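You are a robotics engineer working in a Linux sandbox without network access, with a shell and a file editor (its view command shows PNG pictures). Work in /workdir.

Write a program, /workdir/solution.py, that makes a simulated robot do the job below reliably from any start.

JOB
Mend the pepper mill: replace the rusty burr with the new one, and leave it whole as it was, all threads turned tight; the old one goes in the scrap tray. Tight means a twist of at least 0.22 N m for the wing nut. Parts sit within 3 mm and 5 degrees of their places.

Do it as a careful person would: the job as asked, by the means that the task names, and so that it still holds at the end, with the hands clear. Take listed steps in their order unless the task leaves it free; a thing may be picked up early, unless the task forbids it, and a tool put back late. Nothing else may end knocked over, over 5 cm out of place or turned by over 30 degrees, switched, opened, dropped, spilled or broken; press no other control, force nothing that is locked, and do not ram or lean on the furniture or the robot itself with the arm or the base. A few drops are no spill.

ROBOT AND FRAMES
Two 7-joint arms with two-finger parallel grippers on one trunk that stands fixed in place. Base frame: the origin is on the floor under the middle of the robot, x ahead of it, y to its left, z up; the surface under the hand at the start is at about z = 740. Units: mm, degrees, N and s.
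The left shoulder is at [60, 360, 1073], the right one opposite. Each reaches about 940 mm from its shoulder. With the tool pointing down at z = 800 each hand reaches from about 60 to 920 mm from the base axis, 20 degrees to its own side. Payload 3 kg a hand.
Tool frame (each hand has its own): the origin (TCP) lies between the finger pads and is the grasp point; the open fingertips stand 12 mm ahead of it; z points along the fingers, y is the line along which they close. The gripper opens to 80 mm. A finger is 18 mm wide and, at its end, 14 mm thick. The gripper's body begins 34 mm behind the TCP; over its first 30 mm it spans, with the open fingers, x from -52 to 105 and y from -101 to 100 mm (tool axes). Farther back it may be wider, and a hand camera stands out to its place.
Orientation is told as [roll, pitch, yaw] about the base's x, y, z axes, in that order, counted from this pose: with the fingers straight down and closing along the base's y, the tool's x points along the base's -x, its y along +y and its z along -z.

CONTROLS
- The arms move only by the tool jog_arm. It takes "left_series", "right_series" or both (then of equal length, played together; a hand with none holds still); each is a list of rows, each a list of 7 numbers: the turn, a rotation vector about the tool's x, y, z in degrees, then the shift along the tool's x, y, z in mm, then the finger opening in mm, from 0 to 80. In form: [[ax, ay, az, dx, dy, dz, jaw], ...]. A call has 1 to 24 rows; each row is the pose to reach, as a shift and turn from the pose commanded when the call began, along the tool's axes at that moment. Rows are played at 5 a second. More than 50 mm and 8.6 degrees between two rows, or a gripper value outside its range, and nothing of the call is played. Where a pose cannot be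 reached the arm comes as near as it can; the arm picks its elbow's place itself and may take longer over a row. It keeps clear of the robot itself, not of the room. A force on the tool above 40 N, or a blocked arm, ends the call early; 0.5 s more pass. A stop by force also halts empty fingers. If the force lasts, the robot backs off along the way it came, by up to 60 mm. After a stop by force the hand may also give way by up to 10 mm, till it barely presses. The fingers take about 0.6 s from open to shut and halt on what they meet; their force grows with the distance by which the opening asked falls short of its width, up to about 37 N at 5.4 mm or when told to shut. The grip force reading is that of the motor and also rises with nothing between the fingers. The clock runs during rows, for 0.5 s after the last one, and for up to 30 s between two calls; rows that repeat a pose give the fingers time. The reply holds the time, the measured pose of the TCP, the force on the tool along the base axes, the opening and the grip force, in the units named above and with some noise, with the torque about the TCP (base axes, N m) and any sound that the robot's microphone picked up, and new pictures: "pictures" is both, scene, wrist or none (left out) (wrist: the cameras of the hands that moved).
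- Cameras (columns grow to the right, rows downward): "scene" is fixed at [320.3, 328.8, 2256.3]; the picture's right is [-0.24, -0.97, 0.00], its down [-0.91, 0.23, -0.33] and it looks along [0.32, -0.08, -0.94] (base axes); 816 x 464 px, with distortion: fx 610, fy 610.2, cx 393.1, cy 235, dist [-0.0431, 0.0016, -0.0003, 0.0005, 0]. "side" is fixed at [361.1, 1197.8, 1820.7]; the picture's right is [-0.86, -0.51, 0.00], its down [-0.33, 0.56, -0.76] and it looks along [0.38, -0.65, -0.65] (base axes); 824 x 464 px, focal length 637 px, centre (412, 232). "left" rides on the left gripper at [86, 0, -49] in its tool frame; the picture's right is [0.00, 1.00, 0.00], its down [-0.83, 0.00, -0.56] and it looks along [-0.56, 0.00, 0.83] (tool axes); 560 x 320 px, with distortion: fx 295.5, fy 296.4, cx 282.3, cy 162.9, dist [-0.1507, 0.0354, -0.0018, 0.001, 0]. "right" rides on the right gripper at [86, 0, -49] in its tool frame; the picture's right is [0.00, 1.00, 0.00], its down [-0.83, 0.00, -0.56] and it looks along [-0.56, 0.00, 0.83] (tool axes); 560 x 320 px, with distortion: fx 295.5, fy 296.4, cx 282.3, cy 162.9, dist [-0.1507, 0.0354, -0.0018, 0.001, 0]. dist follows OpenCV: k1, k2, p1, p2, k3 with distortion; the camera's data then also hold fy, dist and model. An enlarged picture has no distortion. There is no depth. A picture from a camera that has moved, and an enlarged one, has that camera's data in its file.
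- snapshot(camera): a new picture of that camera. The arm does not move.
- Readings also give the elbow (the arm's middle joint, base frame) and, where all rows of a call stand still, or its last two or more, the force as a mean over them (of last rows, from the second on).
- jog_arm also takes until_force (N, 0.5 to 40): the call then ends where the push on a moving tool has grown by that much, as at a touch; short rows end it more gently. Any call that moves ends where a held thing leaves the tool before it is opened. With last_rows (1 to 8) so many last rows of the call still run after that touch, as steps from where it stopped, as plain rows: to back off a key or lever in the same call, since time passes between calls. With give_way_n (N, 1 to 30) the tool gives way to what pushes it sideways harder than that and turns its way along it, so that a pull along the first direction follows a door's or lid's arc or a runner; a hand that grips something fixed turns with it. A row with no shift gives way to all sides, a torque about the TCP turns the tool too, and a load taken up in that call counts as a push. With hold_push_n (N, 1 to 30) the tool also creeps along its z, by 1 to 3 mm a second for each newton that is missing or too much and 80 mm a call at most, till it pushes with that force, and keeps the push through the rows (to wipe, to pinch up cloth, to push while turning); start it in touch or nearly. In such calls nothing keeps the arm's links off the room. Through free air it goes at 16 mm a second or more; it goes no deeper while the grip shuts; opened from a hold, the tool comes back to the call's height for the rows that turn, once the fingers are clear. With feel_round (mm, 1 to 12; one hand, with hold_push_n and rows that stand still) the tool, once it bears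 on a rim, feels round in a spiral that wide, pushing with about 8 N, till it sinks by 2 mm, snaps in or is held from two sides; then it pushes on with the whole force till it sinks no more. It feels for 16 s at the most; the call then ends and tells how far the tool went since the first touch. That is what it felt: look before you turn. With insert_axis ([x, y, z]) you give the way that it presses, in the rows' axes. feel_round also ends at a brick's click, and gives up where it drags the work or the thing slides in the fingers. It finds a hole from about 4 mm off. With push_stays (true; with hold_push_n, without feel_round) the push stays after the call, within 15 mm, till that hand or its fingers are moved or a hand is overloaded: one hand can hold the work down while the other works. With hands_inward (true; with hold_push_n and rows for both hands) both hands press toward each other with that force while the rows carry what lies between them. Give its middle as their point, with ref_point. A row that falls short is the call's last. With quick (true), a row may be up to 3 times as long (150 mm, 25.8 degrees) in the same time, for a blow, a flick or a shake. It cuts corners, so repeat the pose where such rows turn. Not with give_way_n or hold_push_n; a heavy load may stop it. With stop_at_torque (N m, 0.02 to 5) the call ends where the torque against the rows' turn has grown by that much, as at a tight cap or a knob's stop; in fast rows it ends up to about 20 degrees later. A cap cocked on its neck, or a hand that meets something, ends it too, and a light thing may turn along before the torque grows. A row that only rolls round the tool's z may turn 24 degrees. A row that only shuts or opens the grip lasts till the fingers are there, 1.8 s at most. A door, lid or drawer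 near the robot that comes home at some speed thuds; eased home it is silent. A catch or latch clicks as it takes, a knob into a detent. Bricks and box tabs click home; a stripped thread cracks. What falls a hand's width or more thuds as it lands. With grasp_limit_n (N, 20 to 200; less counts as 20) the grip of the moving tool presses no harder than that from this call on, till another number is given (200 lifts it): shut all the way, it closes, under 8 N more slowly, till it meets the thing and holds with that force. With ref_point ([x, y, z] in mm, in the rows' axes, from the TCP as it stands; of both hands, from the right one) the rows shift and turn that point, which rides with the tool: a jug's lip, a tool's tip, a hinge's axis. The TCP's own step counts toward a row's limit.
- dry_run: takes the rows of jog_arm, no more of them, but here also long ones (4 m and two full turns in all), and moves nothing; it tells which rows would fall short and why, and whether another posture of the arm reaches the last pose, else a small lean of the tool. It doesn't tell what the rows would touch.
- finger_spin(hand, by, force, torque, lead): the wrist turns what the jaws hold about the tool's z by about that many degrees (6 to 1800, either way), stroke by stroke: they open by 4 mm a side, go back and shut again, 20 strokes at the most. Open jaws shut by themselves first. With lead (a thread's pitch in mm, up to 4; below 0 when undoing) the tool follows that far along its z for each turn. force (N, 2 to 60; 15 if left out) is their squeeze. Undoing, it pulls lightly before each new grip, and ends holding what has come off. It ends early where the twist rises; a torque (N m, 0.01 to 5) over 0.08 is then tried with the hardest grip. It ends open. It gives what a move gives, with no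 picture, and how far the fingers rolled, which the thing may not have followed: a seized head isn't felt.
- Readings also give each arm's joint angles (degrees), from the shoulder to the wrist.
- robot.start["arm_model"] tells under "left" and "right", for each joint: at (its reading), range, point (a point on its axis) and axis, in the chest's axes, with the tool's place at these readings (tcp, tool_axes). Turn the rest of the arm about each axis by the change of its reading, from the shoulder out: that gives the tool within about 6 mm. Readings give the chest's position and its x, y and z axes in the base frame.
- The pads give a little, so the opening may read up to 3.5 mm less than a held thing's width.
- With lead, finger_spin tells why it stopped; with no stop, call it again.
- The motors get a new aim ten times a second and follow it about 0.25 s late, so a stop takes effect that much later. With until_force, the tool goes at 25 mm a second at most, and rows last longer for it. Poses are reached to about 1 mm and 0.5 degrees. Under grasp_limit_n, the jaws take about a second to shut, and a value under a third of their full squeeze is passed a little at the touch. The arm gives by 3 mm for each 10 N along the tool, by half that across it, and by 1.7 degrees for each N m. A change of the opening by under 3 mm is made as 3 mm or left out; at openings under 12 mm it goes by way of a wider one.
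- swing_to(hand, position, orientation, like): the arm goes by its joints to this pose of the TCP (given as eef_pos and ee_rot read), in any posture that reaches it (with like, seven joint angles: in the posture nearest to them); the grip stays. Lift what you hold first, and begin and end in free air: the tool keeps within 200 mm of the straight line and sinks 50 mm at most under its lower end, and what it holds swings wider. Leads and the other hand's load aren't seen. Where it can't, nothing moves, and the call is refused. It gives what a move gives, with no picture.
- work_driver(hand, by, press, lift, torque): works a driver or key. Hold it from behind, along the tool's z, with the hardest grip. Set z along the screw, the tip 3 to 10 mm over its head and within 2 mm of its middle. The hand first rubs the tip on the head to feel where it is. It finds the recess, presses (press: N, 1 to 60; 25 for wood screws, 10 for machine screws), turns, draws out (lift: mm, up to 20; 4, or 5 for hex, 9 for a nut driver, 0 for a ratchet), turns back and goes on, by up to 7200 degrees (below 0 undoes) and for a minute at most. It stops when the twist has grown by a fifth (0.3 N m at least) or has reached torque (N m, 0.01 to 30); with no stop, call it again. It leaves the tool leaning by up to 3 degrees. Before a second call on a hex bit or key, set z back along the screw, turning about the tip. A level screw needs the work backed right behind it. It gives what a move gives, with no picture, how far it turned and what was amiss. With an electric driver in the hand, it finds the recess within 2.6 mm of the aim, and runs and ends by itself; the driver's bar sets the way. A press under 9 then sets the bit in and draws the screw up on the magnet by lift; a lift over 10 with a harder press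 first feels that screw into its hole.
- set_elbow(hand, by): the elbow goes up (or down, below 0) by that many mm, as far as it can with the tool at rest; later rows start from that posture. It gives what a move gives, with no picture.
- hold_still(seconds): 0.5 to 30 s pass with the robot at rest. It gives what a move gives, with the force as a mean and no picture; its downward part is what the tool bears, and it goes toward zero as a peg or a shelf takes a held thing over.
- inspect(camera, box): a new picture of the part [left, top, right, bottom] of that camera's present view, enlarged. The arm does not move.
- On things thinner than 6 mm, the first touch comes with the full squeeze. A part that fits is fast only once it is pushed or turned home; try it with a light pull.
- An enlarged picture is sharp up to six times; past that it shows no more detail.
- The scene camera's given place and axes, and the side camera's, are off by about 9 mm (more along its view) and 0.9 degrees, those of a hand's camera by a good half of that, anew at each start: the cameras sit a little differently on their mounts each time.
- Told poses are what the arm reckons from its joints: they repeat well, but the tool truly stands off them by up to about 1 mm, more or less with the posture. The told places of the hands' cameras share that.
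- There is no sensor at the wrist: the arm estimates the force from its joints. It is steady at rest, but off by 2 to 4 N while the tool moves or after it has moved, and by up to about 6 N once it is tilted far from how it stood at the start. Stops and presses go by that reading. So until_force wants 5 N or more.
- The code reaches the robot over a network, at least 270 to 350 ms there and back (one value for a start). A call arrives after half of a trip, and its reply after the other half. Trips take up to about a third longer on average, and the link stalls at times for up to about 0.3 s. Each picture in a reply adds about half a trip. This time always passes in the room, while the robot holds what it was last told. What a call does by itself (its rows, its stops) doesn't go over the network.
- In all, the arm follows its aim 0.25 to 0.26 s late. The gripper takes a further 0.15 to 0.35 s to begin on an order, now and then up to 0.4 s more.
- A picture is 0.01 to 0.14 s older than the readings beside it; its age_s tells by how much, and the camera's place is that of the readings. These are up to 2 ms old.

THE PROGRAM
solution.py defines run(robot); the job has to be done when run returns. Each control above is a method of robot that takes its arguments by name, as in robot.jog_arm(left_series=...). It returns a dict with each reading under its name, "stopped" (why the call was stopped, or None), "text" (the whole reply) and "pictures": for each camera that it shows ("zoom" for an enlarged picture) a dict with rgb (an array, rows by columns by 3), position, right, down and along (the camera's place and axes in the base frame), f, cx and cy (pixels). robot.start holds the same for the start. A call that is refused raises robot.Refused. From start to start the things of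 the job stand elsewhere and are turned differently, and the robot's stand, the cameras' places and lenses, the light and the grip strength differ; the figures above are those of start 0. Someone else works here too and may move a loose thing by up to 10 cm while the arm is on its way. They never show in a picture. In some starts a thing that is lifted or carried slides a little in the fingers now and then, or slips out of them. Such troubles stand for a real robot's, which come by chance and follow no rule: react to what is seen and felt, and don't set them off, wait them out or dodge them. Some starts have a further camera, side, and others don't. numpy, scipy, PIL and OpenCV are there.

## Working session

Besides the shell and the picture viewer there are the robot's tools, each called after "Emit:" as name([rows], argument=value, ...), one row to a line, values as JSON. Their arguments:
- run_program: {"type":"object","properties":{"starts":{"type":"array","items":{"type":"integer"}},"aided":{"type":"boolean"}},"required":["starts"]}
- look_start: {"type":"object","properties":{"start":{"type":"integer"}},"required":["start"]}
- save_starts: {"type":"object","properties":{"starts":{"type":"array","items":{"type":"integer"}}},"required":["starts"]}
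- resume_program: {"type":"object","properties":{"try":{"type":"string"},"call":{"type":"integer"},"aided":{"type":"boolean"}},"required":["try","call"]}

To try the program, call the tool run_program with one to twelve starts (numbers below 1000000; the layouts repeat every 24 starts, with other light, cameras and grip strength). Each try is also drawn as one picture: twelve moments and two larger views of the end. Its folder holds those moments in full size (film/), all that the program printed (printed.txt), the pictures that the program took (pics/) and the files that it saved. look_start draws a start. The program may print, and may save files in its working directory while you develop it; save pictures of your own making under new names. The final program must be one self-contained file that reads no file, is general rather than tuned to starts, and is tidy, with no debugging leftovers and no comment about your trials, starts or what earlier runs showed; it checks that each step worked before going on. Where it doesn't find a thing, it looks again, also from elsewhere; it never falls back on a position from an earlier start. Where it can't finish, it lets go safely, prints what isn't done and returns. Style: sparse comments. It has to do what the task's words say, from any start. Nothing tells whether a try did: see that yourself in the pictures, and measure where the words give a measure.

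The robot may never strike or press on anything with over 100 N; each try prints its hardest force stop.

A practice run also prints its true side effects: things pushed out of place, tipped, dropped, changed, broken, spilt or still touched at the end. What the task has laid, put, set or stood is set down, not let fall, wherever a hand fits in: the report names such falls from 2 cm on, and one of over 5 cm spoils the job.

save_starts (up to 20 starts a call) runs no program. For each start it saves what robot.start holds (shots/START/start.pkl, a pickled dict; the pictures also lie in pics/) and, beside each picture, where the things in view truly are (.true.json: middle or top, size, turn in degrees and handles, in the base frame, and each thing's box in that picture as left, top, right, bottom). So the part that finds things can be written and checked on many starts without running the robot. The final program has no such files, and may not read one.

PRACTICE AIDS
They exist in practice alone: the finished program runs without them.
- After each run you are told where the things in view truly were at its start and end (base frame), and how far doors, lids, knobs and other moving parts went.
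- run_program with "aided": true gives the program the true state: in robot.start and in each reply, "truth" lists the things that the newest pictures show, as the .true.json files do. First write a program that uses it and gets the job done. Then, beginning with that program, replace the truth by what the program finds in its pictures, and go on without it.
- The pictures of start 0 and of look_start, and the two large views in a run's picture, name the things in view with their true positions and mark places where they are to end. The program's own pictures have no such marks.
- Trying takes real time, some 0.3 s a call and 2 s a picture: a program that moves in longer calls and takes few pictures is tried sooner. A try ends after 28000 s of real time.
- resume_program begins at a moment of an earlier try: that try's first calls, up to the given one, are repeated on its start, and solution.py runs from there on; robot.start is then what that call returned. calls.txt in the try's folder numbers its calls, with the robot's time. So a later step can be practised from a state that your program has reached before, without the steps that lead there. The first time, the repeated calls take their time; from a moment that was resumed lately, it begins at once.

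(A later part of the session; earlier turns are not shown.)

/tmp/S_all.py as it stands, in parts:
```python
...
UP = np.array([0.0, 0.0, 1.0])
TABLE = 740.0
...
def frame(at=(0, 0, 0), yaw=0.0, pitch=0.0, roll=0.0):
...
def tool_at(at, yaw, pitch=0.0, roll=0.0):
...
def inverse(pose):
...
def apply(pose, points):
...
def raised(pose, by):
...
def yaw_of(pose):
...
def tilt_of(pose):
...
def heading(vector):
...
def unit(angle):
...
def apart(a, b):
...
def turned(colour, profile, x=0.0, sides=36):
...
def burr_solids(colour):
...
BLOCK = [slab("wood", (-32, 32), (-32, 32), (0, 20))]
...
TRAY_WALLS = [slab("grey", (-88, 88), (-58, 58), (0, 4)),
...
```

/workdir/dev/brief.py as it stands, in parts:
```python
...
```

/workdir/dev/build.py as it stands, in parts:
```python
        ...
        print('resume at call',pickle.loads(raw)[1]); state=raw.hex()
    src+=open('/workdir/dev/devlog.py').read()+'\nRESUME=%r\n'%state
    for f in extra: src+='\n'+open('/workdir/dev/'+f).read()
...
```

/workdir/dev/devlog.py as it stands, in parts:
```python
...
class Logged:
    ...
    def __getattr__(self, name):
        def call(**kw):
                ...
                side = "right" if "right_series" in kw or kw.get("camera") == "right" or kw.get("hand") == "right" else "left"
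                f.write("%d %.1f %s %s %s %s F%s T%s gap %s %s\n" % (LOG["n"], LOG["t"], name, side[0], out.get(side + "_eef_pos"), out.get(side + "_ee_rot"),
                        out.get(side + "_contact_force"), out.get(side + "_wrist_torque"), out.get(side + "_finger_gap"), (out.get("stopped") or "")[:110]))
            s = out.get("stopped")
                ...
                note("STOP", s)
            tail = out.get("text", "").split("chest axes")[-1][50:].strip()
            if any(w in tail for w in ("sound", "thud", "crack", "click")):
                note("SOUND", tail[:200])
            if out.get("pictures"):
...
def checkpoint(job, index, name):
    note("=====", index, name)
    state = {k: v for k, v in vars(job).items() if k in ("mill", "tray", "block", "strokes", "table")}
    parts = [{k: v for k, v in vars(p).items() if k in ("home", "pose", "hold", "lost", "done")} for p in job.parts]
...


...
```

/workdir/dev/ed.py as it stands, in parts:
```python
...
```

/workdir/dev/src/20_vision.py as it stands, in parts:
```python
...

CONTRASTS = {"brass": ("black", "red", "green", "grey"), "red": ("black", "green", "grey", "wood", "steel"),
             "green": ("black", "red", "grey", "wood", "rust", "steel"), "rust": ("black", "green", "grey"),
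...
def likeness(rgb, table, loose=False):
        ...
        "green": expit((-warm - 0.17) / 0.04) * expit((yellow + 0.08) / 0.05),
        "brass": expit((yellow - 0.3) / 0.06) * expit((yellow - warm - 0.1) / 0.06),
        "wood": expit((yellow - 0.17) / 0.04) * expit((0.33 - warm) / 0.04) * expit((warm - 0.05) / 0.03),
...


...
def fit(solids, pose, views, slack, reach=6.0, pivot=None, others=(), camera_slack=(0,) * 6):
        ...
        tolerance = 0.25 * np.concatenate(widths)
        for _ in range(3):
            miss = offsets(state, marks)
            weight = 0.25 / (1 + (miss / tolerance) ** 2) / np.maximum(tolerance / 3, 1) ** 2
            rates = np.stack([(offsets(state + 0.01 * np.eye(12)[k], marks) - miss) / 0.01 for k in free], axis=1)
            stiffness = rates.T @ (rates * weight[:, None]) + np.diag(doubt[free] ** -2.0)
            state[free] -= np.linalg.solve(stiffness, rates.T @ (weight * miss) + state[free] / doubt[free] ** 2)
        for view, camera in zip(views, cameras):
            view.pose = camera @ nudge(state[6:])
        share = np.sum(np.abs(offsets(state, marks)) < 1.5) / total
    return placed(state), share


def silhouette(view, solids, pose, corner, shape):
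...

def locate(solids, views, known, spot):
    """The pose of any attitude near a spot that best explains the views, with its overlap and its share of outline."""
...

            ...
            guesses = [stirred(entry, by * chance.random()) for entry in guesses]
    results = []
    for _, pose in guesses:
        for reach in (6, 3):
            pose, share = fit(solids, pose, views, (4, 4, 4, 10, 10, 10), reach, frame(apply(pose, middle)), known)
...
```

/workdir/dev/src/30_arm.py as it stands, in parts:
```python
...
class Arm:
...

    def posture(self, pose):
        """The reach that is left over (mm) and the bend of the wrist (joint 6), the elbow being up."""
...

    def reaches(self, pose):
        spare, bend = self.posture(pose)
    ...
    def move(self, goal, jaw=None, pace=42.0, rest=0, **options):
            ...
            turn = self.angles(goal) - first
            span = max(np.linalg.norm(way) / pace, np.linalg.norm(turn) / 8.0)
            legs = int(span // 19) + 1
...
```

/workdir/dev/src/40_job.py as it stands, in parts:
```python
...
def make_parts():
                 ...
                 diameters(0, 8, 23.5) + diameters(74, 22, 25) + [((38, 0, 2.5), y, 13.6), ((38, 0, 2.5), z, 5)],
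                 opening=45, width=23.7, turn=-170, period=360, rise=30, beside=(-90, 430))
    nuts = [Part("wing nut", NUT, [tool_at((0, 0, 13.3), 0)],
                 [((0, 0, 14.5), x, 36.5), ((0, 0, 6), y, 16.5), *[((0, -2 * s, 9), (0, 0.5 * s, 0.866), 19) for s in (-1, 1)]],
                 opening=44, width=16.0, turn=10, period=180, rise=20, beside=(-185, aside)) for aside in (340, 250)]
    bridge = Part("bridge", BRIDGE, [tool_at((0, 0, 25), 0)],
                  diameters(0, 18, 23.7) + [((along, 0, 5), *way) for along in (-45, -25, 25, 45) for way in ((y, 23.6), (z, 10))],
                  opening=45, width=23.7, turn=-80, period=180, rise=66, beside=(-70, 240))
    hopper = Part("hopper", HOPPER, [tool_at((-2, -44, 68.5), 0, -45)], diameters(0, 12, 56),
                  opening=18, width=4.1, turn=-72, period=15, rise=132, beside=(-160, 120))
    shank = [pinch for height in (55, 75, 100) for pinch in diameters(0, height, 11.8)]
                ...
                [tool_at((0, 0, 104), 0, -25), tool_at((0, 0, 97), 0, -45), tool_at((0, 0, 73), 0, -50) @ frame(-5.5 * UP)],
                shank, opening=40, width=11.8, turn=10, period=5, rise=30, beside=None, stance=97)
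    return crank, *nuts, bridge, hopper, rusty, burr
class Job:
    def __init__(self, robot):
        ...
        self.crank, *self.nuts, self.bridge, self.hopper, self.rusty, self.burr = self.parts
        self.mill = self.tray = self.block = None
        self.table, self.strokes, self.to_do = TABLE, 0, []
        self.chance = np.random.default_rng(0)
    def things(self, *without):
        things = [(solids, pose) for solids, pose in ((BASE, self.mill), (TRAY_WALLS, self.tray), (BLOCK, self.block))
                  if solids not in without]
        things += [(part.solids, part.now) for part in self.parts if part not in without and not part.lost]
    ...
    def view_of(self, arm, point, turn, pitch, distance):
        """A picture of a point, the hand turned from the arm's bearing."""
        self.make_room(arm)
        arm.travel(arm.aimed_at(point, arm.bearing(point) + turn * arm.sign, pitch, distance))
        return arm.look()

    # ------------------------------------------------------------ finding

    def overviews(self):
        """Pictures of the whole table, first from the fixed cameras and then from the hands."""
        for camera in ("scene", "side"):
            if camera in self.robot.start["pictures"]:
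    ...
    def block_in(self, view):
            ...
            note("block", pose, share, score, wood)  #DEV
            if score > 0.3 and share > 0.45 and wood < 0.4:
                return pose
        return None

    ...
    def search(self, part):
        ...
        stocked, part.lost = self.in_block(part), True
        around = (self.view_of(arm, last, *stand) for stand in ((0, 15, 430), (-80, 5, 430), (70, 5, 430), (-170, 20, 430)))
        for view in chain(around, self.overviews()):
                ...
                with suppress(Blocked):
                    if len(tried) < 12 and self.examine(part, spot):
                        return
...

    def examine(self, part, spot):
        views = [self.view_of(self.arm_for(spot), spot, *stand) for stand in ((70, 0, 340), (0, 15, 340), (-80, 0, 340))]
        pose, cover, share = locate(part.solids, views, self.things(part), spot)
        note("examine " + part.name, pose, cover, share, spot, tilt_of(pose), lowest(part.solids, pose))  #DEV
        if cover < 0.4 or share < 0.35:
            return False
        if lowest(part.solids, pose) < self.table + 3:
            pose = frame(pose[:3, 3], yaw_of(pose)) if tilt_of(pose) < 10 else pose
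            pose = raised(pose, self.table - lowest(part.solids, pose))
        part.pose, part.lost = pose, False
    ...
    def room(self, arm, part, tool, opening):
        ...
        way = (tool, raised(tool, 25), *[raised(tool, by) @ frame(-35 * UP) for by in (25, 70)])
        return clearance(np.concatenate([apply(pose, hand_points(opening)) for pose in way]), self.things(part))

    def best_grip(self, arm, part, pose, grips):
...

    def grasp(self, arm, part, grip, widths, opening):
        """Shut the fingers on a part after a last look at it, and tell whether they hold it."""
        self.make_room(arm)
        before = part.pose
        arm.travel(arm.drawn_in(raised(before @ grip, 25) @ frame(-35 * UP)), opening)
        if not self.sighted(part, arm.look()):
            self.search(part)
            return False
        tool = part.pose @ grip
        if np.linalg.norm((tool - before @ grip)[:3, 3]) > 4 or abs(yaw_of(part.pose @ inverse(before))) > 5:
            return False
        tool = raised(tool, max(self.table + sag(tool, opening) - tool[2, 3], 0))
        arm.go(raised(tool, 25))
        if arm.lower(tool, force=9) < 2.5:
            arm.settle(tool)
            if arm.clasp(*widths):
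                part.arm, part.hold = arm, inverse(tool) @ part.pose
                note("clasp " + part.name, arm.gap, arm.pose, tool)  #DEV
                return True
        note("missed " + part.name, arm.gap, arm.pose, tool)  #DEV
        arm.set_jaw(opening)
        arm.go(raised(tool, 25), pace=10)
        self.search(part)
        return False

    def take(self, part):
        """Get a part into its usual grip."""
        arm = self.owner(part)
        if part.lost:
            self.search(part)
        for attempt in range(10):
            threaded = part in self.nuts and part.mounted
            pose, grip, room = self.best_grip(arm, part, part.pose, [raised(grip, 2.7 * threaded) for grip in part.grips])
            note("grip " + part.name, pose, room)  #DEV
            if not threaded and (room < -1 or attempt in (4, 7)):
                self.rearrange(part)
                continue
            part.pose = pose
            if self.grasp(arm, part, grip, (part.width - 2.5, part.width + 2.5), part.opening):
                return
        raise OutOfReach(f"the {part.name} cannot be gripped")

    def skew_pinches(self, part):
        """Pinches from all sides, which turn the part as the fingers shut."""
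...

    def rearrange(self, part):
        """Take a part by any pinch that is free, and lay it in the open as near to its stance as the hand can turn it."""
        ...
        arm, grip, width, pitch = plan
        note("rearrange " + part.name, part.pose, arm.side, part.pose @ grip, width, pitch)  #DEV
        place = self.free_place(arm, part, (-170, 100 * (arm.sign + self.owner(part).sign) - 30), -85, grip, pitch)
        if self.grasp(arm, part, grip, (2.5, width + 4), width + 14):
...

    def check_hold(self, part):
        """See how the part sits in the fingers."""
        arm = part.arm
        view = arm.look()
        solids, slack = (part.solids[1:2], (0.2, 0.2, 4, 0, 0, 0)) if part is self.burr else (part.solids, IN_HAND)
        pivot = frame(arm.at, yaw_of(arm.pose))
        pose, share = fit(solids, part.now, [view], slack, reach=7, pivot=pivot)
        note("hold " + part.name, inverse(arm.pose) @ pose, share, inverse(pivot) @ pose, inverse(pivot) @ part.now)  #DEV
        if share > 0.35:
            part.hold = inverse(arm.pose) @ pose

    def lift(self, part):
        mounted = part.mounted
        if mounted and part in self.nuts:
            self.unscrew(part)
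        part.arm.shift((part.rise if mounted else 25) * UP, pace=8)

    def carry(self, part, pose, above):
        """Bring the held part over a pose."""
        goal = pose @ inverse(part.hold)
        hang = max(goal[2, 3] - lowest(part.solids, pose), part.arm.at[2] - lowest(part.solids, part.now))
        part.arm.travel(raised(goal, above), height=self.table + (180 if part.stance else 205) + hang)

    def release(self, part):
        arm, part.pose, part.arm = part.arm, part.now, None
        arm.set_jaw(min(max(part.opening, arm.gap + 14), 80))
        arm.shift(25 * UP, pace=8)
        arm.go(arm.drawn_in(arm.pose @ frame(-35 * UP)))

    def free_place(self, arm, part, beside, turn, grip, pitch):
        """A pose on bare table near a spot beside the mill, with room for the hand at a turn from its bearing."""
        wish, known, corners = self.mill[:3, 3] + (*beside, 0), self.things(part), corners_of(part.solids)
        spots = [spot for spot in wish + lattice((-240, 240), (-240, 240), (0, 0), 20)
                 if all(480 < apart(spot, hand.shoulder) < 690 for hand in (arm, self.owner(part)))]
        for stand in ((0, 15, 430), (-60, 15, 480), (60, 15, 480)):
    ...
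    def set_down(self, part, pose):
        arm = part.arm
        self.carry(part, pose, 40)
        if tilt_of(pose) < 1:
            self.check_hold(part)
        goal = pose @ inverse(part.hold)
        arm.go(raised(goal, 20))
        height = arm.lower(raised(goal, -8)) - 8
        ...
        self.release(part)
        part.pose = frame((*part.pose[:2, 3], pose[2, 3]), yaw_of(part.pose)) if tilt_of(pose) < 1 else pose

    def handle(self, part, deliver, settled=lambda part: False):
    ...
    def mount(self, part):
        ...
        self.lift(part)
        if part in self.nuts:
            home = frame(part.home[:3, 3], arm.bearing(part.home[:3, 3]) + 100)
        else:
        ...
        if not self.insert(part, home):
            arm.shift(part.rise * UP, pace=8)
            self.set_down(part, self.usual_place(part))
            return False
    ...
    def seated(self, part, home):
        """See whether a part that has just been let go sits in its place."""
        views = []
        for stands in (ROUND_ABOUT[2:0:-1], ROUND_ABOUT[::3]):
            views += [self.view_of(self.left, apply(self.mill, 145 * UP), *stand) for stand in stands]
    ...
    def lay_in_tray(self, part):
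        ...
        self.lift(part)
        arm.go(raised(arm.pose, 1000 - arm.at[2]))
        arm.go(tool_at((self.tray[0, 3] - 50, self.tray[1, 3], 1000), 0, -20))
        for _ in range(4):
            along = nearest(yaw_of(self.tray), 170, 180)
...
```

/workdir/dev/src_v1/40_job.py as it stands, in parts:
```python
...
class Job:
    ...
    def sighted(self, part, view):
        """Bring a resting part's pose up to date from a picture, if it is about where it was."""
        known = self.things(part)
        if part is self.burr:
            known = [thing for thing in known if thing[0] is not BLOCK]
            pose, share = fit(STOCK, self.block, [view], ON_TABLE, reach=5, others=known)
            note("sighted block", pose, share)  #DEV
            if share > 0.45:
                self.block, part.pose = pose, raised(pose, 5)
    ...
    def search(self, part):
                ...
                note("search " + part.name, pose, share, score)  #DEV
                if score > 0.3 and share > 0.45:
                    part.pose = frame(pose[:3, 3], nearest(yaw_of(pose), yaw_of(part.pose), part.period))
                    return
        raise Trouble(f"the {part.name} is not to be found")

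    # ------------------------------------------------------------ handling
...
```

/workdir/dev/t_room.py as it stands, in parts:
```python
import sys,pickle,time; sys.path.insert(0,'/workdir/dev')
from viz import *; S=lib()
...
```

View /workdir/runs/033_start1/film.png

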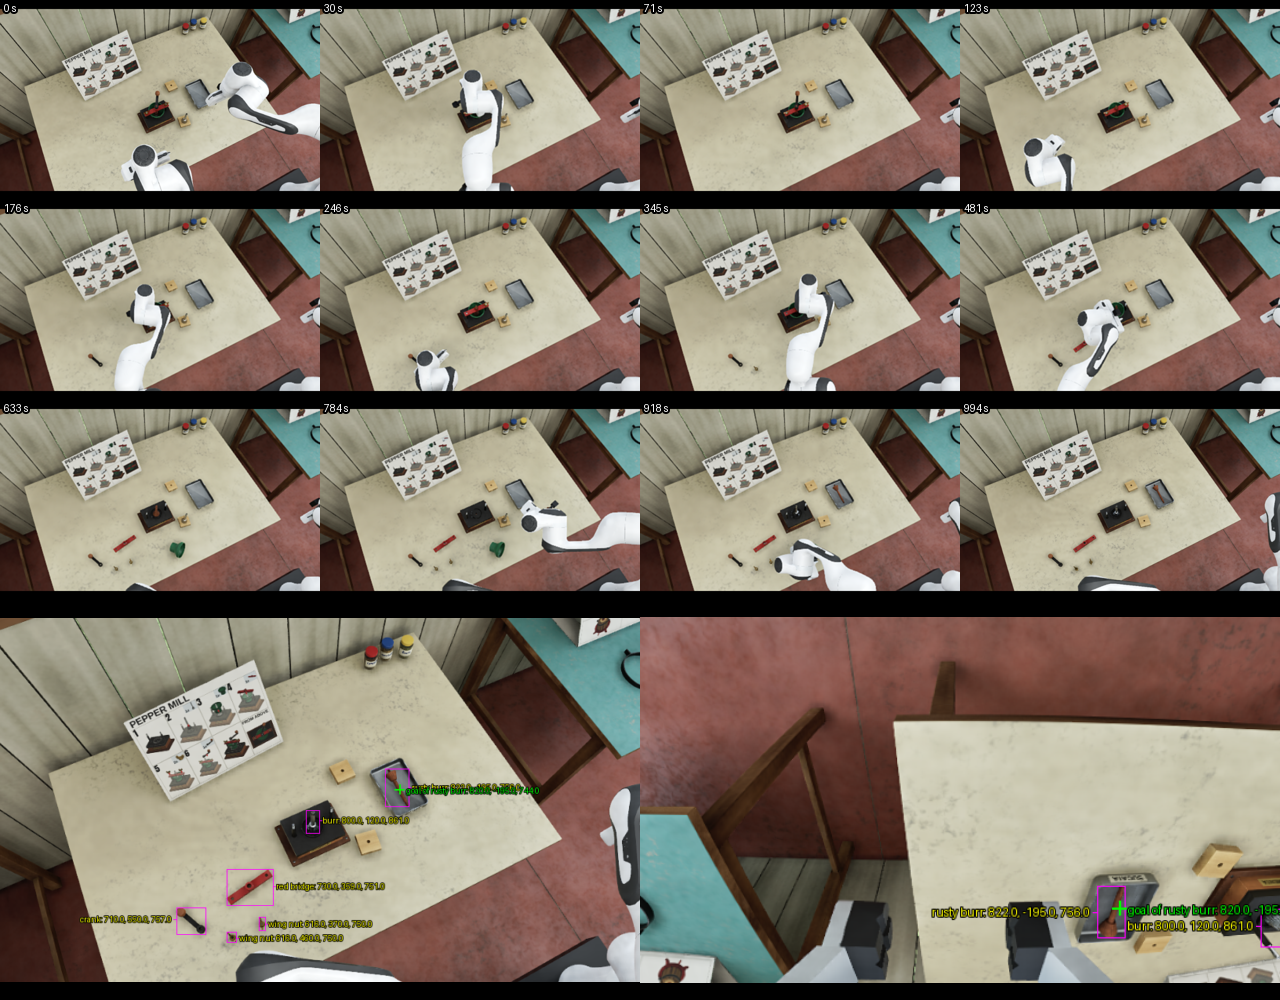

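```bash
cd /workdir && awk '$1>=650 && $1<=672' runs/033_start7/log.txt | cut -c1-190; awk '$1>=655 && $1<=668' runs/033_start7/trace.txt | cut -c1-130;  grep "truth wing" runs/033_start7/log.txt | cut -c1-100 | tail -12; tail -12 runs/033_start7/log.txt | cut -c1-150
```

```text
 650 1486.5 tight 1.41 -0.12
 656 1497.2       truth green hopper (801.0, 120.0, 841.0) -91.00 1 (807.0, 874.0)
 656 1497.2       truth red bridge (801.0, 119.0, 884.0) -90.00 1 (871.0, 896.0)
 656 1497.2       truth wing nut (800.0, 180.0, 900.0) 92.00 0 (889.0, 910.0)
 656 1497.2       truth wing nut (800.0, 60.0, 892.0) -116.00 0 (881.0, 902.0)
 658 1502.1 seated wing nut [800.1 59.3 880.9 | -0.1 0.2 64.3] 0.66 [0.0 0.0 -1.4 | -0.1 0.2 -13.6]
 658 1502.1 ===== 12 screw on the second wing nut
 658 1502.1 grip wing nut [720.5 412.7 754.1 | 54.7 -67.7 -147.6] -inf
 658 1502.1 rearrange wing nut [720.5 412.7 754.1 | 54.7 -67.7 -147.6] left T[720.6 426.8 763.3 | -0.0 -28.0 -90.0] 16.31 48
 660 1517.3 place for wing nut [610.0 288.9 740.6 | -0.3 -1.5 -111.0]
 663 1524.3 sighted wing nut [720.5 412.7 754.1 | 54.7 -67.7 -147.6] 0.00 [720.5 412.7 754.1 | 54.7 -67.7 -147.6]
 672 1544.8 examine wing nut [785.1 139.9 830.0 | 0.0 -60.0 0.0] 0.00 0.00 [776.2 139.9 835.2] 60.00 819.96
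655 1496.2 jog_arm l [799.8, 137.0, 990.3] [-0.3, -0.2, -90.2] F[0.8, -0.5, -1.6] T[-0.03, -0.12, -0.05] gap 57.8 
656 1497.2 jog_arm l [799.8, 137.0, 990.1] [-0.3, -0.1, -90.1] F[0.8, -0.5, -1.7] T[-0.04, -0.13, -0.06] gap 57.8 
657 1500.9 jog_arm l [782.5, 119.2, 990.2] [0.0, -0.2, 0.2] F[0.8, -1.6, -0.9] T[0.19, 0.16, -0.13] gap 57.8 
658 1502.1 jog_arm l [782.6, 119.3, 990.2] [0.0, -0.2, 0.0] F[0.8, -1.1, -0.8] T[0.13, 0.19, -0.14] gap 57.8 
659 1516.3 jog_arm l [560.2, 298.0, 1077.8] [0.0, 14.8, -6.8] F[-0.4, -0.4, -1.2] T[0.21, -0.13, -0.02] gap 57.8 
660 1517.3 jog_arm l [560.7, 297.6, 1078.0] [0.1, 14.9, -6.8] F[-0.1, -0.3, -1.4] T[0.14, -0.09, -0.02] gap 57.8 
661 1521.1 jog_arm l [721.0, 442.6, 989.9] [-0.5, -28.0, -90.0] F[0.4, -0.9, -0.4] T[0.13, -0.3, -0.07] gap 30.8 
662 1523.1 jog_arm l [720.4, 443.8, 818.4] [0.4, -28.2, -90.0] F[-1.0, -1.5, -1.0] T[0.19, -0.28, -0.08] gap 30.8 
663 1524.3 jog_arm l [720.7, 443.7, 818.7] [0.3, -28.1, -90.0] F[-1.0, -1.2, -1.4] T[0.16, -0.28, -0.07] gap 30.8 
664 1526.5 jog_arm l [720.6, 444.0, 989.9] [0.3, -28.0, -90.0] F[0.8, -0.7, -1.0] T[0.1, -0.22, -0.11] gap 30.8 
665 1530.4 jog_arm l [651.1, 413.5, 1078.4] [0.0, 15.1, 5.3] F[0.4, -1.5, -1.5] T[0.21, 0.1, -0.11] gap 30.8 
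666 1531.5 jog_arm l [651.3, 413.6, 1078.3] [-0.1, 15.1, 5.2] F[-0.1, -1.5, -1.4] T[0.19, 0.01, -0.11] gap 30.8 
667 1534.7 jog_arm l [712.5, 56.3, 1068.0] [0.0, -0.1, 52.8] F[0.3, -0.1, -1.0] T[-0.03, -0.02, -0.05] gap 30.8 
668 1535.8 jog_arm l [712.6, 56.4, 1068.0] [0.0, -0.1, 52.8] F[0.1, -0.1, -1.1] T[-0.07, -0.04, -0.01] gap 30.8 
 101  252.7       truth wing nut (800.0, 180.0, 900.0) 87.00 0 (889.0, 910.0)
 251  615.8       truth wing nut (705.0, 214.0, 750.0) 41.00 0 (740.0, 761.0)
 277  665.3       truth wing nut (719.0, 418.0, 793.0) 98.00 5 (781.0, 805.0)
 286  681.8       truth wing nut (720.0, 418.0, 760.0) 98.00 0 (750.0, 771.0)
 542 1231.3       truth wing nut (800.0, 179.0, 962.0) 88.00 0 (952.0, 973.0)
 542 1231.3       truth wing nut (705.0, 214.0, 750.0) 41.00 0 (740.0, 761.0)
 551 1246.8       truth wing nut (800.0, 180.0, 900.0) 92.00 0 (889.0, 910.0)
 569 1281.4       truth wing nut (630.0, 289.0, 791.0) -2.00 0 (781.0, 802.0)
 578 1298.2       truth wing nut (630.0, 290.0, 750.0) -2.00 0 (740.0, 761.0)
 602 1344.1       truth wing nut (799.0, 60.0, 916.0) 77.00 1 (905.0, 926.0)
 656 1497.2       truth wing nut (800.0, 180.0, 900.0) 92.00 0 (889.0, 910.0)
 656 1497.2       truth wing nut (800.0, 60.0, 892.0) -116.00 0 (881.0, 902.0)
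Traceback (most recent call last):
  File "solution.py", line 1503, in run
    job.mend()
    ~~~~~~~~^^
  File "solution.py", line 1477, in mend
    note("OUT OF REACH", trouble)  #DEV
    ~~~~^^^^^^^^^^^^^^^^^^^^^^^^^
  File "solution.py", line 1534, in note
    pickle.dump((LOG["n"], tag, values), f)
    ~~~~~~~~~~~^^^^^^^^^^^^^^^^^^^^^^^^^^^^
_pickle.PicklingError: Can't pickle <class '<run_path>.OutOfReach'>: import of module '<run_path>' failed
```

```bash
cd /workdir && cat > /tmp/e.py <<'EOF'
import sys; sys.path.insert(0,'/workdir/dev')
from ed import F
f=F('20')
f.rep('''"brass": ("black", "red", "green", "grey"), "red"''','''"brass": ("black", "red", "green", "grey", "rust", "steel"), "red"''')
f.rep('''expit((yellow - 0.3) / 0.06) * expit((yellow - warm - 0.1) / 0.06),''','''expit((yellow - 0.3) / 0.06) * expit((yellow - np.minimum(warm + 0.1, 0.5)) / 0.05) * expit(warm / 0.03),''')
f.rep('''def locate(solids, views, known, spot):''','''def locate(solids, views, known, spot, hints=()):''')
f.rep('''    results = []
    for _, pose in guesses:
''','''    results = []
    for _, pose in guesses + sorted(map(rated, hints), key=lambda entry: -entry[0])[:3]:
''')
f=F('30')
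f.between('''    def posture(self, pose):''','''    def reaches(self, pose):''','''    def wrist(self, pose):
        """The flange and the middle of the wrist at a tool pose, counted from the shoulder."""
        axis = pose[:3, 2]
        flange = pose[:3, 3] - 207 * axis - self.shoulder
        across = flange - (flange @ axis) * axis
        return flange, flange - 88 * across / np.linalg.norm(across)

    def posture(self, pose):
        """The reach that is left over (mm) and the bend of the wrist (joint 6), the elbow being up."""
        axis, (flange, wrist) = pose[:3, 2], self.wrist(pose)
        span = np.linalg.norm(wrist)
        slope = np.arccos(min((393 ** 2 + span ** 2 - 327 ** 2) / (2 * 393 * span), 1)) - np.arcsin(wrist[2] / span)
        lean = np.arctan2(axis @ unit(heading(flange)), -axis[2])
        return 719 - span, 78 - np.degrees(slope + lean)

    def forearm_clearance(self, pose, obstacles):
        """The wrist and the forearm's side bar, taken as a row of balls, against the table and the obstacles' corners."""
        flange, wrist = self.wrist(pose)
        aside = self.sign * np.cross(pose[:3, 2], flange - wrist) / 88
        back = 0.3 * UP - wrist / np.linalg.norm(wrist)
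        balls = self.shoulder + np.array([flange, wrist, wrist + 45 * aside, *[wrist + 85 * aside + k * back for k in (0, 50, 100)]])
        corners = np.concatenate([apply(place, corners_of(solids)) for solids, place in obstacles])
        return min(np.linalg.norm(corners[:, None] - balls, axis=2).min(), balls[:, 2].min() - TABLE) - 55

''')
f.rep('''np.linalg.norm(turn) / 8.0)''','''np.hypot(abs(turn[0]) + abs(turn[2]), turn[1]) / 8.0)''')
f=F('40')
f.rep('''self.mill = self.tray = self.block = None''','''self.mill = self.tray = self.block = self.spare_block = None''')
f.rep('''self.table, self.strokes, self.to_do = TABLE, 0, []''','''self.table, self.strokes, self.to_do, self.failed_grips = TABLE, 0, [], []''')
f.rep('''((BASE, self.mill), (TRAY_WALLS, self.tray), (BLOCK, self.block))
                  if solids not in without]''','''((BASE, self.mill), (TRAY_WALLS, self.tray), (BLOCK, self.block),
                                                      (BLOCK, self.spare_block)) if solids not in without]''')
f.between('''        self.make_room(arm)
        arm.travel(arm.aimed_at(''','''    # ------------------------------------------------------------ finding''','''        self.make_room(arm)
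        for more in range(0, 200, 20):
            pose = arm.aimed_at(point, arm.bearing(point) + turn * arm.sign, pitch, distance + more)
            if pose[2, 3] > TABLE + 240 or clearance(apply(pose, hand_points(arm.jaw)), self.things()) > 28:
                break
        arm.travel(pose)
        return arm.look()

''')
f.rep('''            if score > 0.3 and share > 0.45 and wood < 0.4:
                return pose
''','''            if score > 0.3 and share > 0.45:
                if wood < 0.4:
                    return pose
                self.spare_block = pose
''')
f.rep('''        around = (self.view_of''','''        if not stocked and apart(last, part.home[:3, 3]) < 60 and self.examine(part, apply(part.home, part.centre)):
            return
        around = (self.view_of''')
f.rep('''len(tried) < 12''','''len(tried) < 16''')
f.between('''    def examine(self, part, spot):''','''        note("examine "''','''    def examine(self, part, spot):
        """Look at a spot from three sides, and take down the part's pose if it is there."""
        arm, known, length = self.arm_for(spot), self.things(part), length_of(part.solids)
        distance, views = np.clip(4 * length, 190, 340), []
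        for turn, pitch in ((0, 10), (70, 0), (-80, 0)):
            views.append(self.view_of(arm, spot, turn, pitch, distance))
        hints = [raised(part.home, by) @ frame(yaw=yaw) for by in (0, 7, 14) for yaw in range(0, part.period, 10)]
        pose, cover, share = locate(part.solids, views, known, spot, hints * (apart(spot, part.home[:3, 3]) < 60))
''')
f.rep('''        views = []
        for stands in (ROUND_ABOUT[2:0:-1]''','''        views = []
        for stands in (ROUND_ABOUT[2:0:-1]''')
f.rep('''        distance, views = np.clip(4 * length, 190, 340), []
        for turn, pitch in ((0, 10), (70, 0), (-80, 0)):
            views.append(self.view_of(arm, spot, turn, pitch, distance))
''','''        views = [self.view_of(arm, spot, turn, pitch, np.clip(4 * length, 190, 340)) for turn, pitch in ((70, 0), (0, 15), (-80, 0))]
''')
f.rep('''        return clearance(np.concatenate([apply(pose, hand_points(opening)) for pose in way]), self.things(part))
''','''        known = self.things(part)
        room = min(clearance(np.concatenate([apply(pose, hand_points(opening)) for pose in way]), known),
                   arm.forearm_clearance(tool, known))
        failed = any(hand is arm and np.abs((tool - old)[:3] * (60, 60, 60, 1)).max() < 12 for hand, old in self.failed_grips)
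        return min(room, -0.5) if failed else room
''')
f.between('''    def grasp(self, arm, part, grip, widths, opening):''','''    def skew_pinches(''','''    def grasp(self, arm, part, grip, widths, opening):
        """Shut the fingers on a part after a last look at it, and tell whether they hold it."""
        self.make_room(arm)
        before, tool = part.pose, part.pose @ grip
        try:
            arm.travel(arm.drawn_in(raised(tool, 25) @ frame(-35 * UP)), opening)
            if not self.sighted(part, arm.look()):
                self.search(part)
                return False
            if np.linalg.norm((part.pose @ grip - tool)[:3, 3]) > 4 or abs(yaw_of(part.pose @ inverse(before))) > 5:
                return False
            tool = part.pose @ grip
            tool = raised(tool, max(self.table + sag(tool, opening) - tool[2, 3], 0))
            arm.go(raised(tool, 25))
            if arm.lower(tool, force=9) < 2.5:
                arm.settle(tool)
                if arm.clasp(*widths):
                    part.arm, part.hold = arm, inverse(tool) @ part.pose
                    note("clasp " + part.name, arm.gap, arm.pose, tool)  #DEV
                    return True
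        except Blocked as trouble:
            note("BLOCKED " + part.name, trouble)  #DEV
        note("missed " + part.name, arm.gap, arm.pose, tool)  #DEV
        self.failed_grips.append((arm, tool))
        arm.set_jaw(opening)
        arm.shift(25 * UP, pace=8)
        self.search(part)
        return False

    def take(self, part):
        """Get a part into its usual grip."""
        arm = self.owner(part)
        if part.lost:
            self.search(part)
        for attempt in range(12):
            threaded = part in self.nuts and part.mounted
            pose, grip, room = self.best_grip(arm, part, part.pose, [raised(grip, 2.7 * threaded) for grip in part.grips])
            note("grip " + part.name, pose, room)  #DEV
            part.pose = pose
            if not threaded and (room < -1 or attempt in (5, 9)):
                self.rearrange(part, *self.any_pinch(part))
            elif tilt_of(pose) > 25 and not part.stance:
                self.rearrange(part, arm, grip, part.width, arm.angles(grip)[1])
            elif self.grasp(arm, part, grip, (part.width - 2.5, part.width + 2.5), part.opening):
                return
        raise OutOfReach(f"the {part.name} cannot be gripped")

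''')
f.between('''    def rearrange(self, part):''','''        note("rearrange "''','''    def any_pinch(self, part):
        plan = self.free_pinch(part, part.pinches) or self.free_pinch(part, self.skew_pinches(part))
        if plan is None:
            raise OutOfReach(f"the {part.name} lies where no hand can take it")
        return plan

    def rearrange(self, part, arm, grip, width, pitch):
        """Take a part by a grip and lay it in the open, the tool turned to a pitch."""
''')
f.rep('''self.free_place(arm, part, (-170, 100 * (arm.sign + self.owner(part).sign) - 30), -85, grip, pitch)''',
'''self.free_place(arm, part, part.beside if arm is self.owner(part) else (-170, -130), -85, grip, pitch)''')
f.between('''    def check_hold(self, part):''','''    def lift(self, part):''','''    def check_hold(self, part):
        """See how the part sits in the fingers, and tell whether it has swung round in them."""
        arm, before = part.arm, part.now
        view, pivot = arm.look(), frame(arm.at, yaw_of(arm.pose))
        solids, slack = part.solids, IN_HAND
        if part is self.burr:
            solids, slack = solids[1:2], (0.2, 0.2, 4, 0, 6 * (tilt_of(part.pose) > 20), 0)
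        pose, share = fit(solids, before, [view], slack, 7, pivot)
        if share < 0.5:
            mask = colour_mask(view, part.solids, self.things(part), 0)
            swings = [arm.pose @ frame(slide * UP, pitch=pitch) @ part.hold for pitch in range(-90, 91, 6) for slide in (0, 6)]
            for swing in sorted(swings, key=lambda swing: -overlap(view, part.solids, swing, *mask))[:3]:
                other, other_share = fit(solids, swing, [view], slack, 7, pivot)
                if other_share > max(share + 0.15, 0.5):
                    pose, share = other, other_share
        note("hold " + part.name, inverse(arm.pose) @ pose, share, inverse(pivot) @ pose, inverse(pivot) @ before)  #DEV
        if share > 0.35:
            part.hold = inverse(arm.pose) @ pose
        return tilt_of(inverse(before) @ part.now) > 8

''')
f.rep('''all(480 < apart(spot, hand.shoulder) < 690 for''','''all(480 < apart(spot, hand.shoulder) < 725 for''')
f.between('''        self.carry(part, pose, 40)
''','''        arm.go(raised(goal, 20))''','''        goal = pose @ inverse(part.hold)
        self.carry(part, pose, 40)
        for _ in range(3):
            swung = self.check_hold(part)
            better = pose @ inverse(part.hold)
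            if not swung or self.room(arm, part, raised(better, 3), arm.gap) > 0:
                goal = better
            if not swung:
                break
            goal = raised(goal, self.table - lowest(part.solids, goal @ part.hold))
            arm.go(raised(goal, 40))
''')
f.rep('''        part.pose = frame((*part.pose[:2, 3], pose[2, 3]), yaw_of(part.pose)) if tilt_of(pose) < 1 else pose
''','''        if tilt_of(part.pose) < 10:
            part.pose = frame((*part.pose[:2, 3], pose[2, 3]), yaw_of(part.pose))
''')
f.between('''        if part in self.nuts:
            home = frame(part.home[:3, 3], arm.bearing''','''            arm.shift(part.rise * UP, pace=8)
            self.set_down(part, self.usual_place''','''        for _ in range(3):
            home, _, room = self.best_grip(arm, part, part.home, [inverse(part.hold)])
            if part in self.nuts:
                home, room = frame(home[:3, 3], arm.bearing(home[:3, 3]) + 100), 0
            note("mount " + part.name, home, room)  #DEV
            if room < -3:
                break
            self.carry(part, home, part.rise + 3)
            if not self.check_hold(part):
                break
        if room < -3 or not self.insert(part, home):
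''')
f.rep('''        arm.go(raised(arm.pose, 1000 - arm.at[2]))
        arm.go(tool_at((self.tray[0, 3] - 50, self.tray[1, 3], 1000), 0, -20))
''','''        if arm.angles(arm.pose)[1] < -20:
            arm.go(arm.drawn_in(raised(arm.pose, 1000 - arm.at[2])))
            arm.go(tool_at((self.tray[0, 3] - 50, self.tray[1, 3], 1000), 0, -20))
''')
f.rep('period=360, rise=30, beside=(-90, 430))','period=360, rise=30, beside=(-100, 450))')
f.rep('beside=(-185, aside)) for aside in (340, 250)]','beside=(-160, aside)) for aside in (350, 270)]')
f.rep('period=180, rise=66, beside=(-70, 240))','period=180, rise=66, beside=(-170, 130))')
f.rep('period=15, rise=132, beside=(-160, 120))','period=15, rise=132, beside=(-20, 220))')
f.rep('beside=None, stance=97)','beside=(-170, 0), stance=97)')
f=F('devlog.py')
f.rep('''gap %s %s\\n" % (''','''gap %s %s J%s\\n" % (''')
f.rep('''(out.get("stopped") or "")[:110]))''','''(out.get("stopped") or "")[:110], [round(a) for a in out.get(side + "_joint angles", [])]))''')
f.rep('''("mill", "tray", "block", "strokes", "table")''','''("mill", "tray", "block", "spare_block", "strokes", "table")''')
f.rep('''            tail = out.get("text", "").split("chest axes")[-1][50:].strip()
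            if any(w in tail for w in ("sound", "thud", "crack", "click")):
                note("SOUND", tail[:200])''','''            for l in out.get("text", "").splitlines():
                if l.startswith("heard"):
                    note("SOUND", l[:100])''')
EOF
python /tmp/e.py && python dev/build.py +inject.py && sed -i 's/^    park=.*/    park={0:(700,570),1:(640,470),2:(640,390),3:(630,250),4:(780,340)}/' dev/t_room.py && python dev/t_room.py | grep -v "wing nut\|parked" | head -22; cat >> dev/t_room.py <<'EOF'
    job=mk(); 
    for p,xy in zip(job.parts[:5],park.values()): p.pose=S.frame((*xy,740),-90)
    for bx,by in ((716,-80),(636,64),(788,-80),(636,-80),(660,20),(700,-30),(650,64),(637,-27),(680,64),(640,30)):
        job.block=S.frame((bx,by,740),10); job.burr.pose=S.raised(job.block,5); print(bx,by,end=' ');show(job,job.rusty)
EOF
python dev/t_room.py | tail -10; python - <<'EOF'
import json,glob
out=set()
for f in glob.glob('/workdir/shots/*/pics/*scene.true.json'):
    d=json.load(open(f)); d=d if isinstance(d,list) else d.get('things',d)
    for t in d:
        if t['name']=='burr': out.add((int(f.split('/')[3])%24,)+tuple(int(x) for x in t['centre'][:2]))
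print(sorted(out))
EOF
```

```text
1673 lines
crank       room   11.8 tool [800.  120.  924.5] [   0.    0. -210.] [27. 68.] 0.01s
crank       room   30.0 tool [700.  570.  753.5] [   0.    0. -152.] [123.  36.] 0.01s
bridge      room    2.0 tool [800. 120. 897.] [  0.   0. -90.] [28. 66.] 0.02s
bridge      room   28.4 tool [630. 250. 765.] [  0.   0. -91.] [216.  26.] 0.01s
hopper      room    5.3 tool [756.  122.  876.5] [ -0. -45. -90.] [102.  38.] 0.02s
hopper      room   30.0 tool [737.2 329.5 808.5] [  0. -45. -74.] [149.  26.] 0.02s
rusty burr  room   13.1 tool [797.4 119.8 857.5] [ -0. -60.   5.] [36. -6.] 0.24s
new burr    room   30.0 tool [716. -80. 849.] [  0. -25. -25.] [91. 20.] 0.02s
   at mill: new burr    room   12.9 tool [800. 120. 897.] [  0. -25. -10.] [107.  22.] 0.02s
new burr    room   30.0 tool [636.  64. 849.] [  0. -25. -15.] [232.   3.] 0.02s
   at mill: new burr    room   12.9 tool [800. 120. 897.] [  0. -25. -10.] [107.  22.] 0.02s
new burr    room   28.2 tool [788. -80. 849.] [ -0. -25. -20.] [30. 32.] 0.02s
   at mill: new burr    room   12.9 tool [800. 120. 897.] [  0. -25. -10.] [107.  22.] 0.02s
new burr    room   30.0 tool [636. -80. 849.] [  0. -25. -25.] [155.  12.] 0.02s
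   at mill: new burr    room   12.9 tool [800. 120. 897.] [  0. -25. -10.] [107.  22.] 0.02s
new burr    room   30.0 tool [660.  20. 849.] [ -0. -25. -20.] [191.   7.] 0.02s
   at mill: new burr    room   12.9 tool [800. 120. 897.] [  0. -25. -10.] [107.  22.] 0.02s
new burr    room   30.0 tool [700. -30. 849.] [ -0. -25. -20.] [131.  15.] 0.02s
   at mill: new burr    room   12.9 tool [800. 120. 897.] [  0. -25. -10.] [107.  22.] 0.02s
new burr    room   30.0 tool [650.  64. 849.] [  0. -25. -15.] [219.   4.] 0.02s
   at mill: new burr    room   12.9 tool [800. 120. 897.] [  0. -25. -10.] [107.  22.] 0.02s
new burr    room   12.9 tool [800. 120. 897.] [  0. -25. -10.] [107.  22.] 0.02s
716 -80 rusty burr  room   13.1 tool [797.4 119.8 857.5] [ -0. -60.   5.] [36. -6.] 0.23s
636 64 rusty burr  room    7.2 tool [797.4 120.5 857.5] [ -0. -60. -10.] [20.  8.] 0.30s
788 -80 rusty burr  room   13.1 tool [797.4 119.8 857.5] [ -0. -60.   5.] [36. -6.] 0.22s
636 -80 rusty burr  room   13.1 tool [797.4 119.8 857.5] [ -0. -60.   5.] [36. -6.] 0.22s
660 20 rusty burr  room   12.1 tool [797.4 119.8 857.5] [ -0. -60.   5.] [36. -6.] 0.22s
700 -30 rusty burr  room   13.1 tool [797.4 119.8 857.5] [ -0. -60.   5.] [36. -6.] 0.22s
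650 64 rusty burr  room   13.1 tool [797.4 120.2 857.5] [ -0. -60.  -5.] [27.  2.] 0.25s
637 -27 rusty burr  room   13.1 tool [797.4 119.8 857.5] [ -0. -60.   5.] [36. -6.] 0.22s
680 64 rusty burr  room    9.8 tool [797.4 120.2 857.5] [ -0. -60.  -5.] [27.  2.] 0.29s
640 30 rusty burr  room   13.1 tool [797.4 120.2 857.5] [ -0. -60.  -5.] [27.  2.] 0.26s
[(0, 716, -80), (1, 701, -22), (2, 637, -27), (3, 681, -22), (4, 662, -29), (5, 751, -54), (6, 671, -23), (7, 661, -56), (8, 700, -9), (9, 664, 42), (10, 643, -37), (11, 788, -58), (12, 788, -50), (13, 670, 64), (14, 654, -29), (15, 637, 38), (16, 776, -53), (17, 666, 15), (18, 669, -46), (19, 642, -38), (20, 689, -30), (21, 709, -69), (22, 636, -21), (23, 732, -52)]
```

```bash
cd /workdir && cat > /tmp/t.py <<'EOF'
import sys; sys.path.insert(0,'/workdir/dev')
from t_mask import *
np.set_printoptions(precision=1,suppress=True)
ims=[]
for run in sorted(glob.glob('/workdir/runs/03[23]*')):
    for n,t,vals in notes(run):
        if t=='hold new burr':
            v,tool=getview(run,n); pivot=S.frame(tool[:3,3],S.yaw_of(tool)); nominal=pivot@vals[3]
            print(run[-10:],end=' ')
            for prof in ([(15, 19), (17, 19), (41, 9.8)],[(15, 18.6), (17, 18.6), (41, 9.8)],[(15, 19.4), (17, 19.4), (41, 9.8)]):
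                sol=[S.turned('steel',prof)]
                p,sh=S.fit(sol,nominal,[v],(0.2,0.2,4,0,6,0),7,pivot)
                print((S.inverse(pivot)@p)[:3,3],round(sh,2),end=' | ')
            print(); ims.append(draw(S,v,[(S.burr_solids('steel'),tool@vals[0])],1))
sheet(ims,'/tmp/m1.png',3)
EOF
python /tmp/t.py
```

```text
032_start0 [   0.1   -0.1 -102.8] 0.81 | [   1.8   -0.2 -102. ] 0.75 | [  -1.6   -0.1 -103.6] 0.83 | 
032_start2 [  -1.1   -0.5 -104. ] 0.79 | [   0.6   -0.5 -103. ] 0.72 | [  -2.9   -0.5 -105. ] 0.72 | 
033_start1 [  -1.    -0.4 -102.8] 0.63 | [   0.4   -0.4 -102.1] 0.69 | [  -2.4   -0.4 -103.5] 0.59 | 
033_start4 [  -0.8    0.7 -103.1] 0.81 | [   0.7    0.7 -102.3] 0.72 | [  -2.5    0.6 -103.9] 0.79 | 
033_start5 [   0.9    0.2 -102. ] 0.71 | [   2.3    0.2 -101.3] 0.65 | [  -0.6    0.3 -102.7] 0.71 | 
033_start7 [  -1.2   -0.2 -102.4] 0.76 | [   0.6   -0.2 -101.5] 0.76 | [  -2.9   -0.2 -103.3] 0.78 | 
```

View /tmp/m1.png

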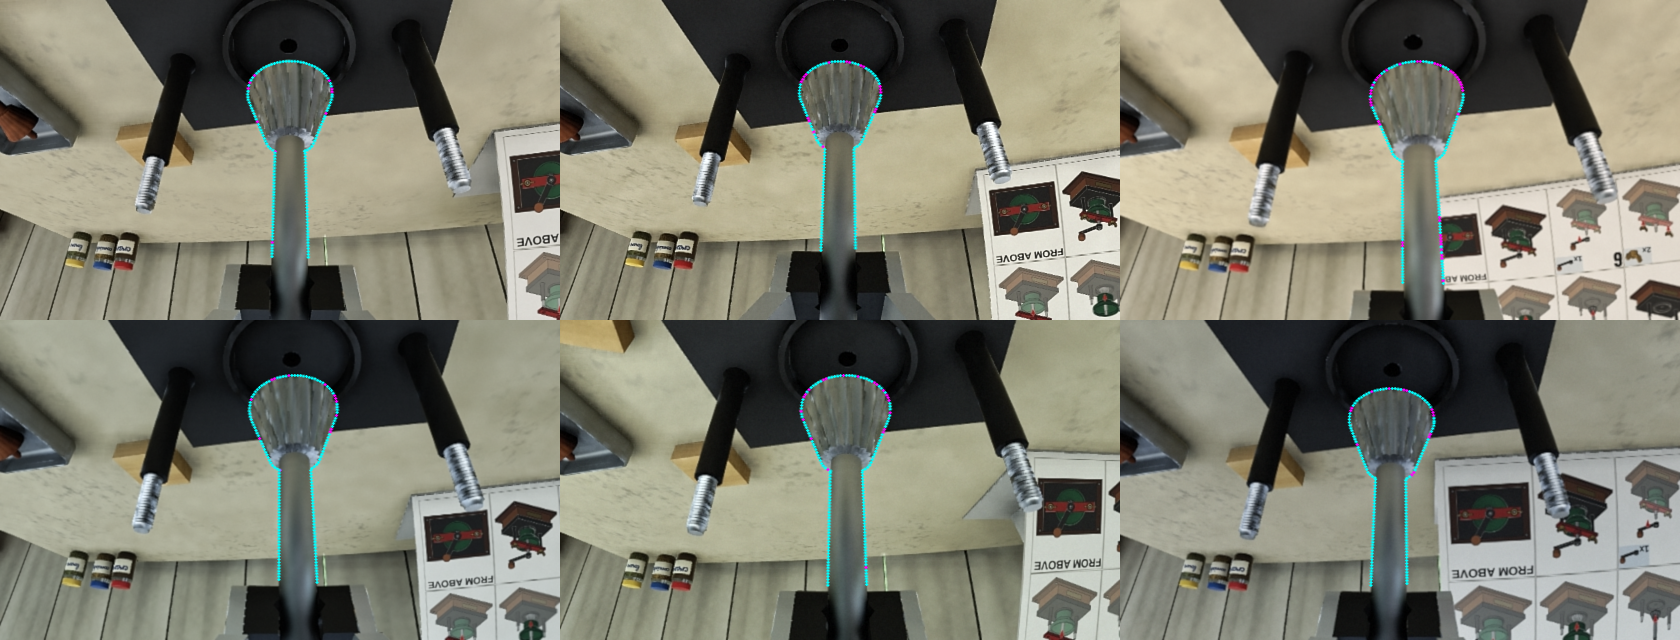

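```bash
cd /workdir && python dev/build.py
```

```text
1646 lines
```

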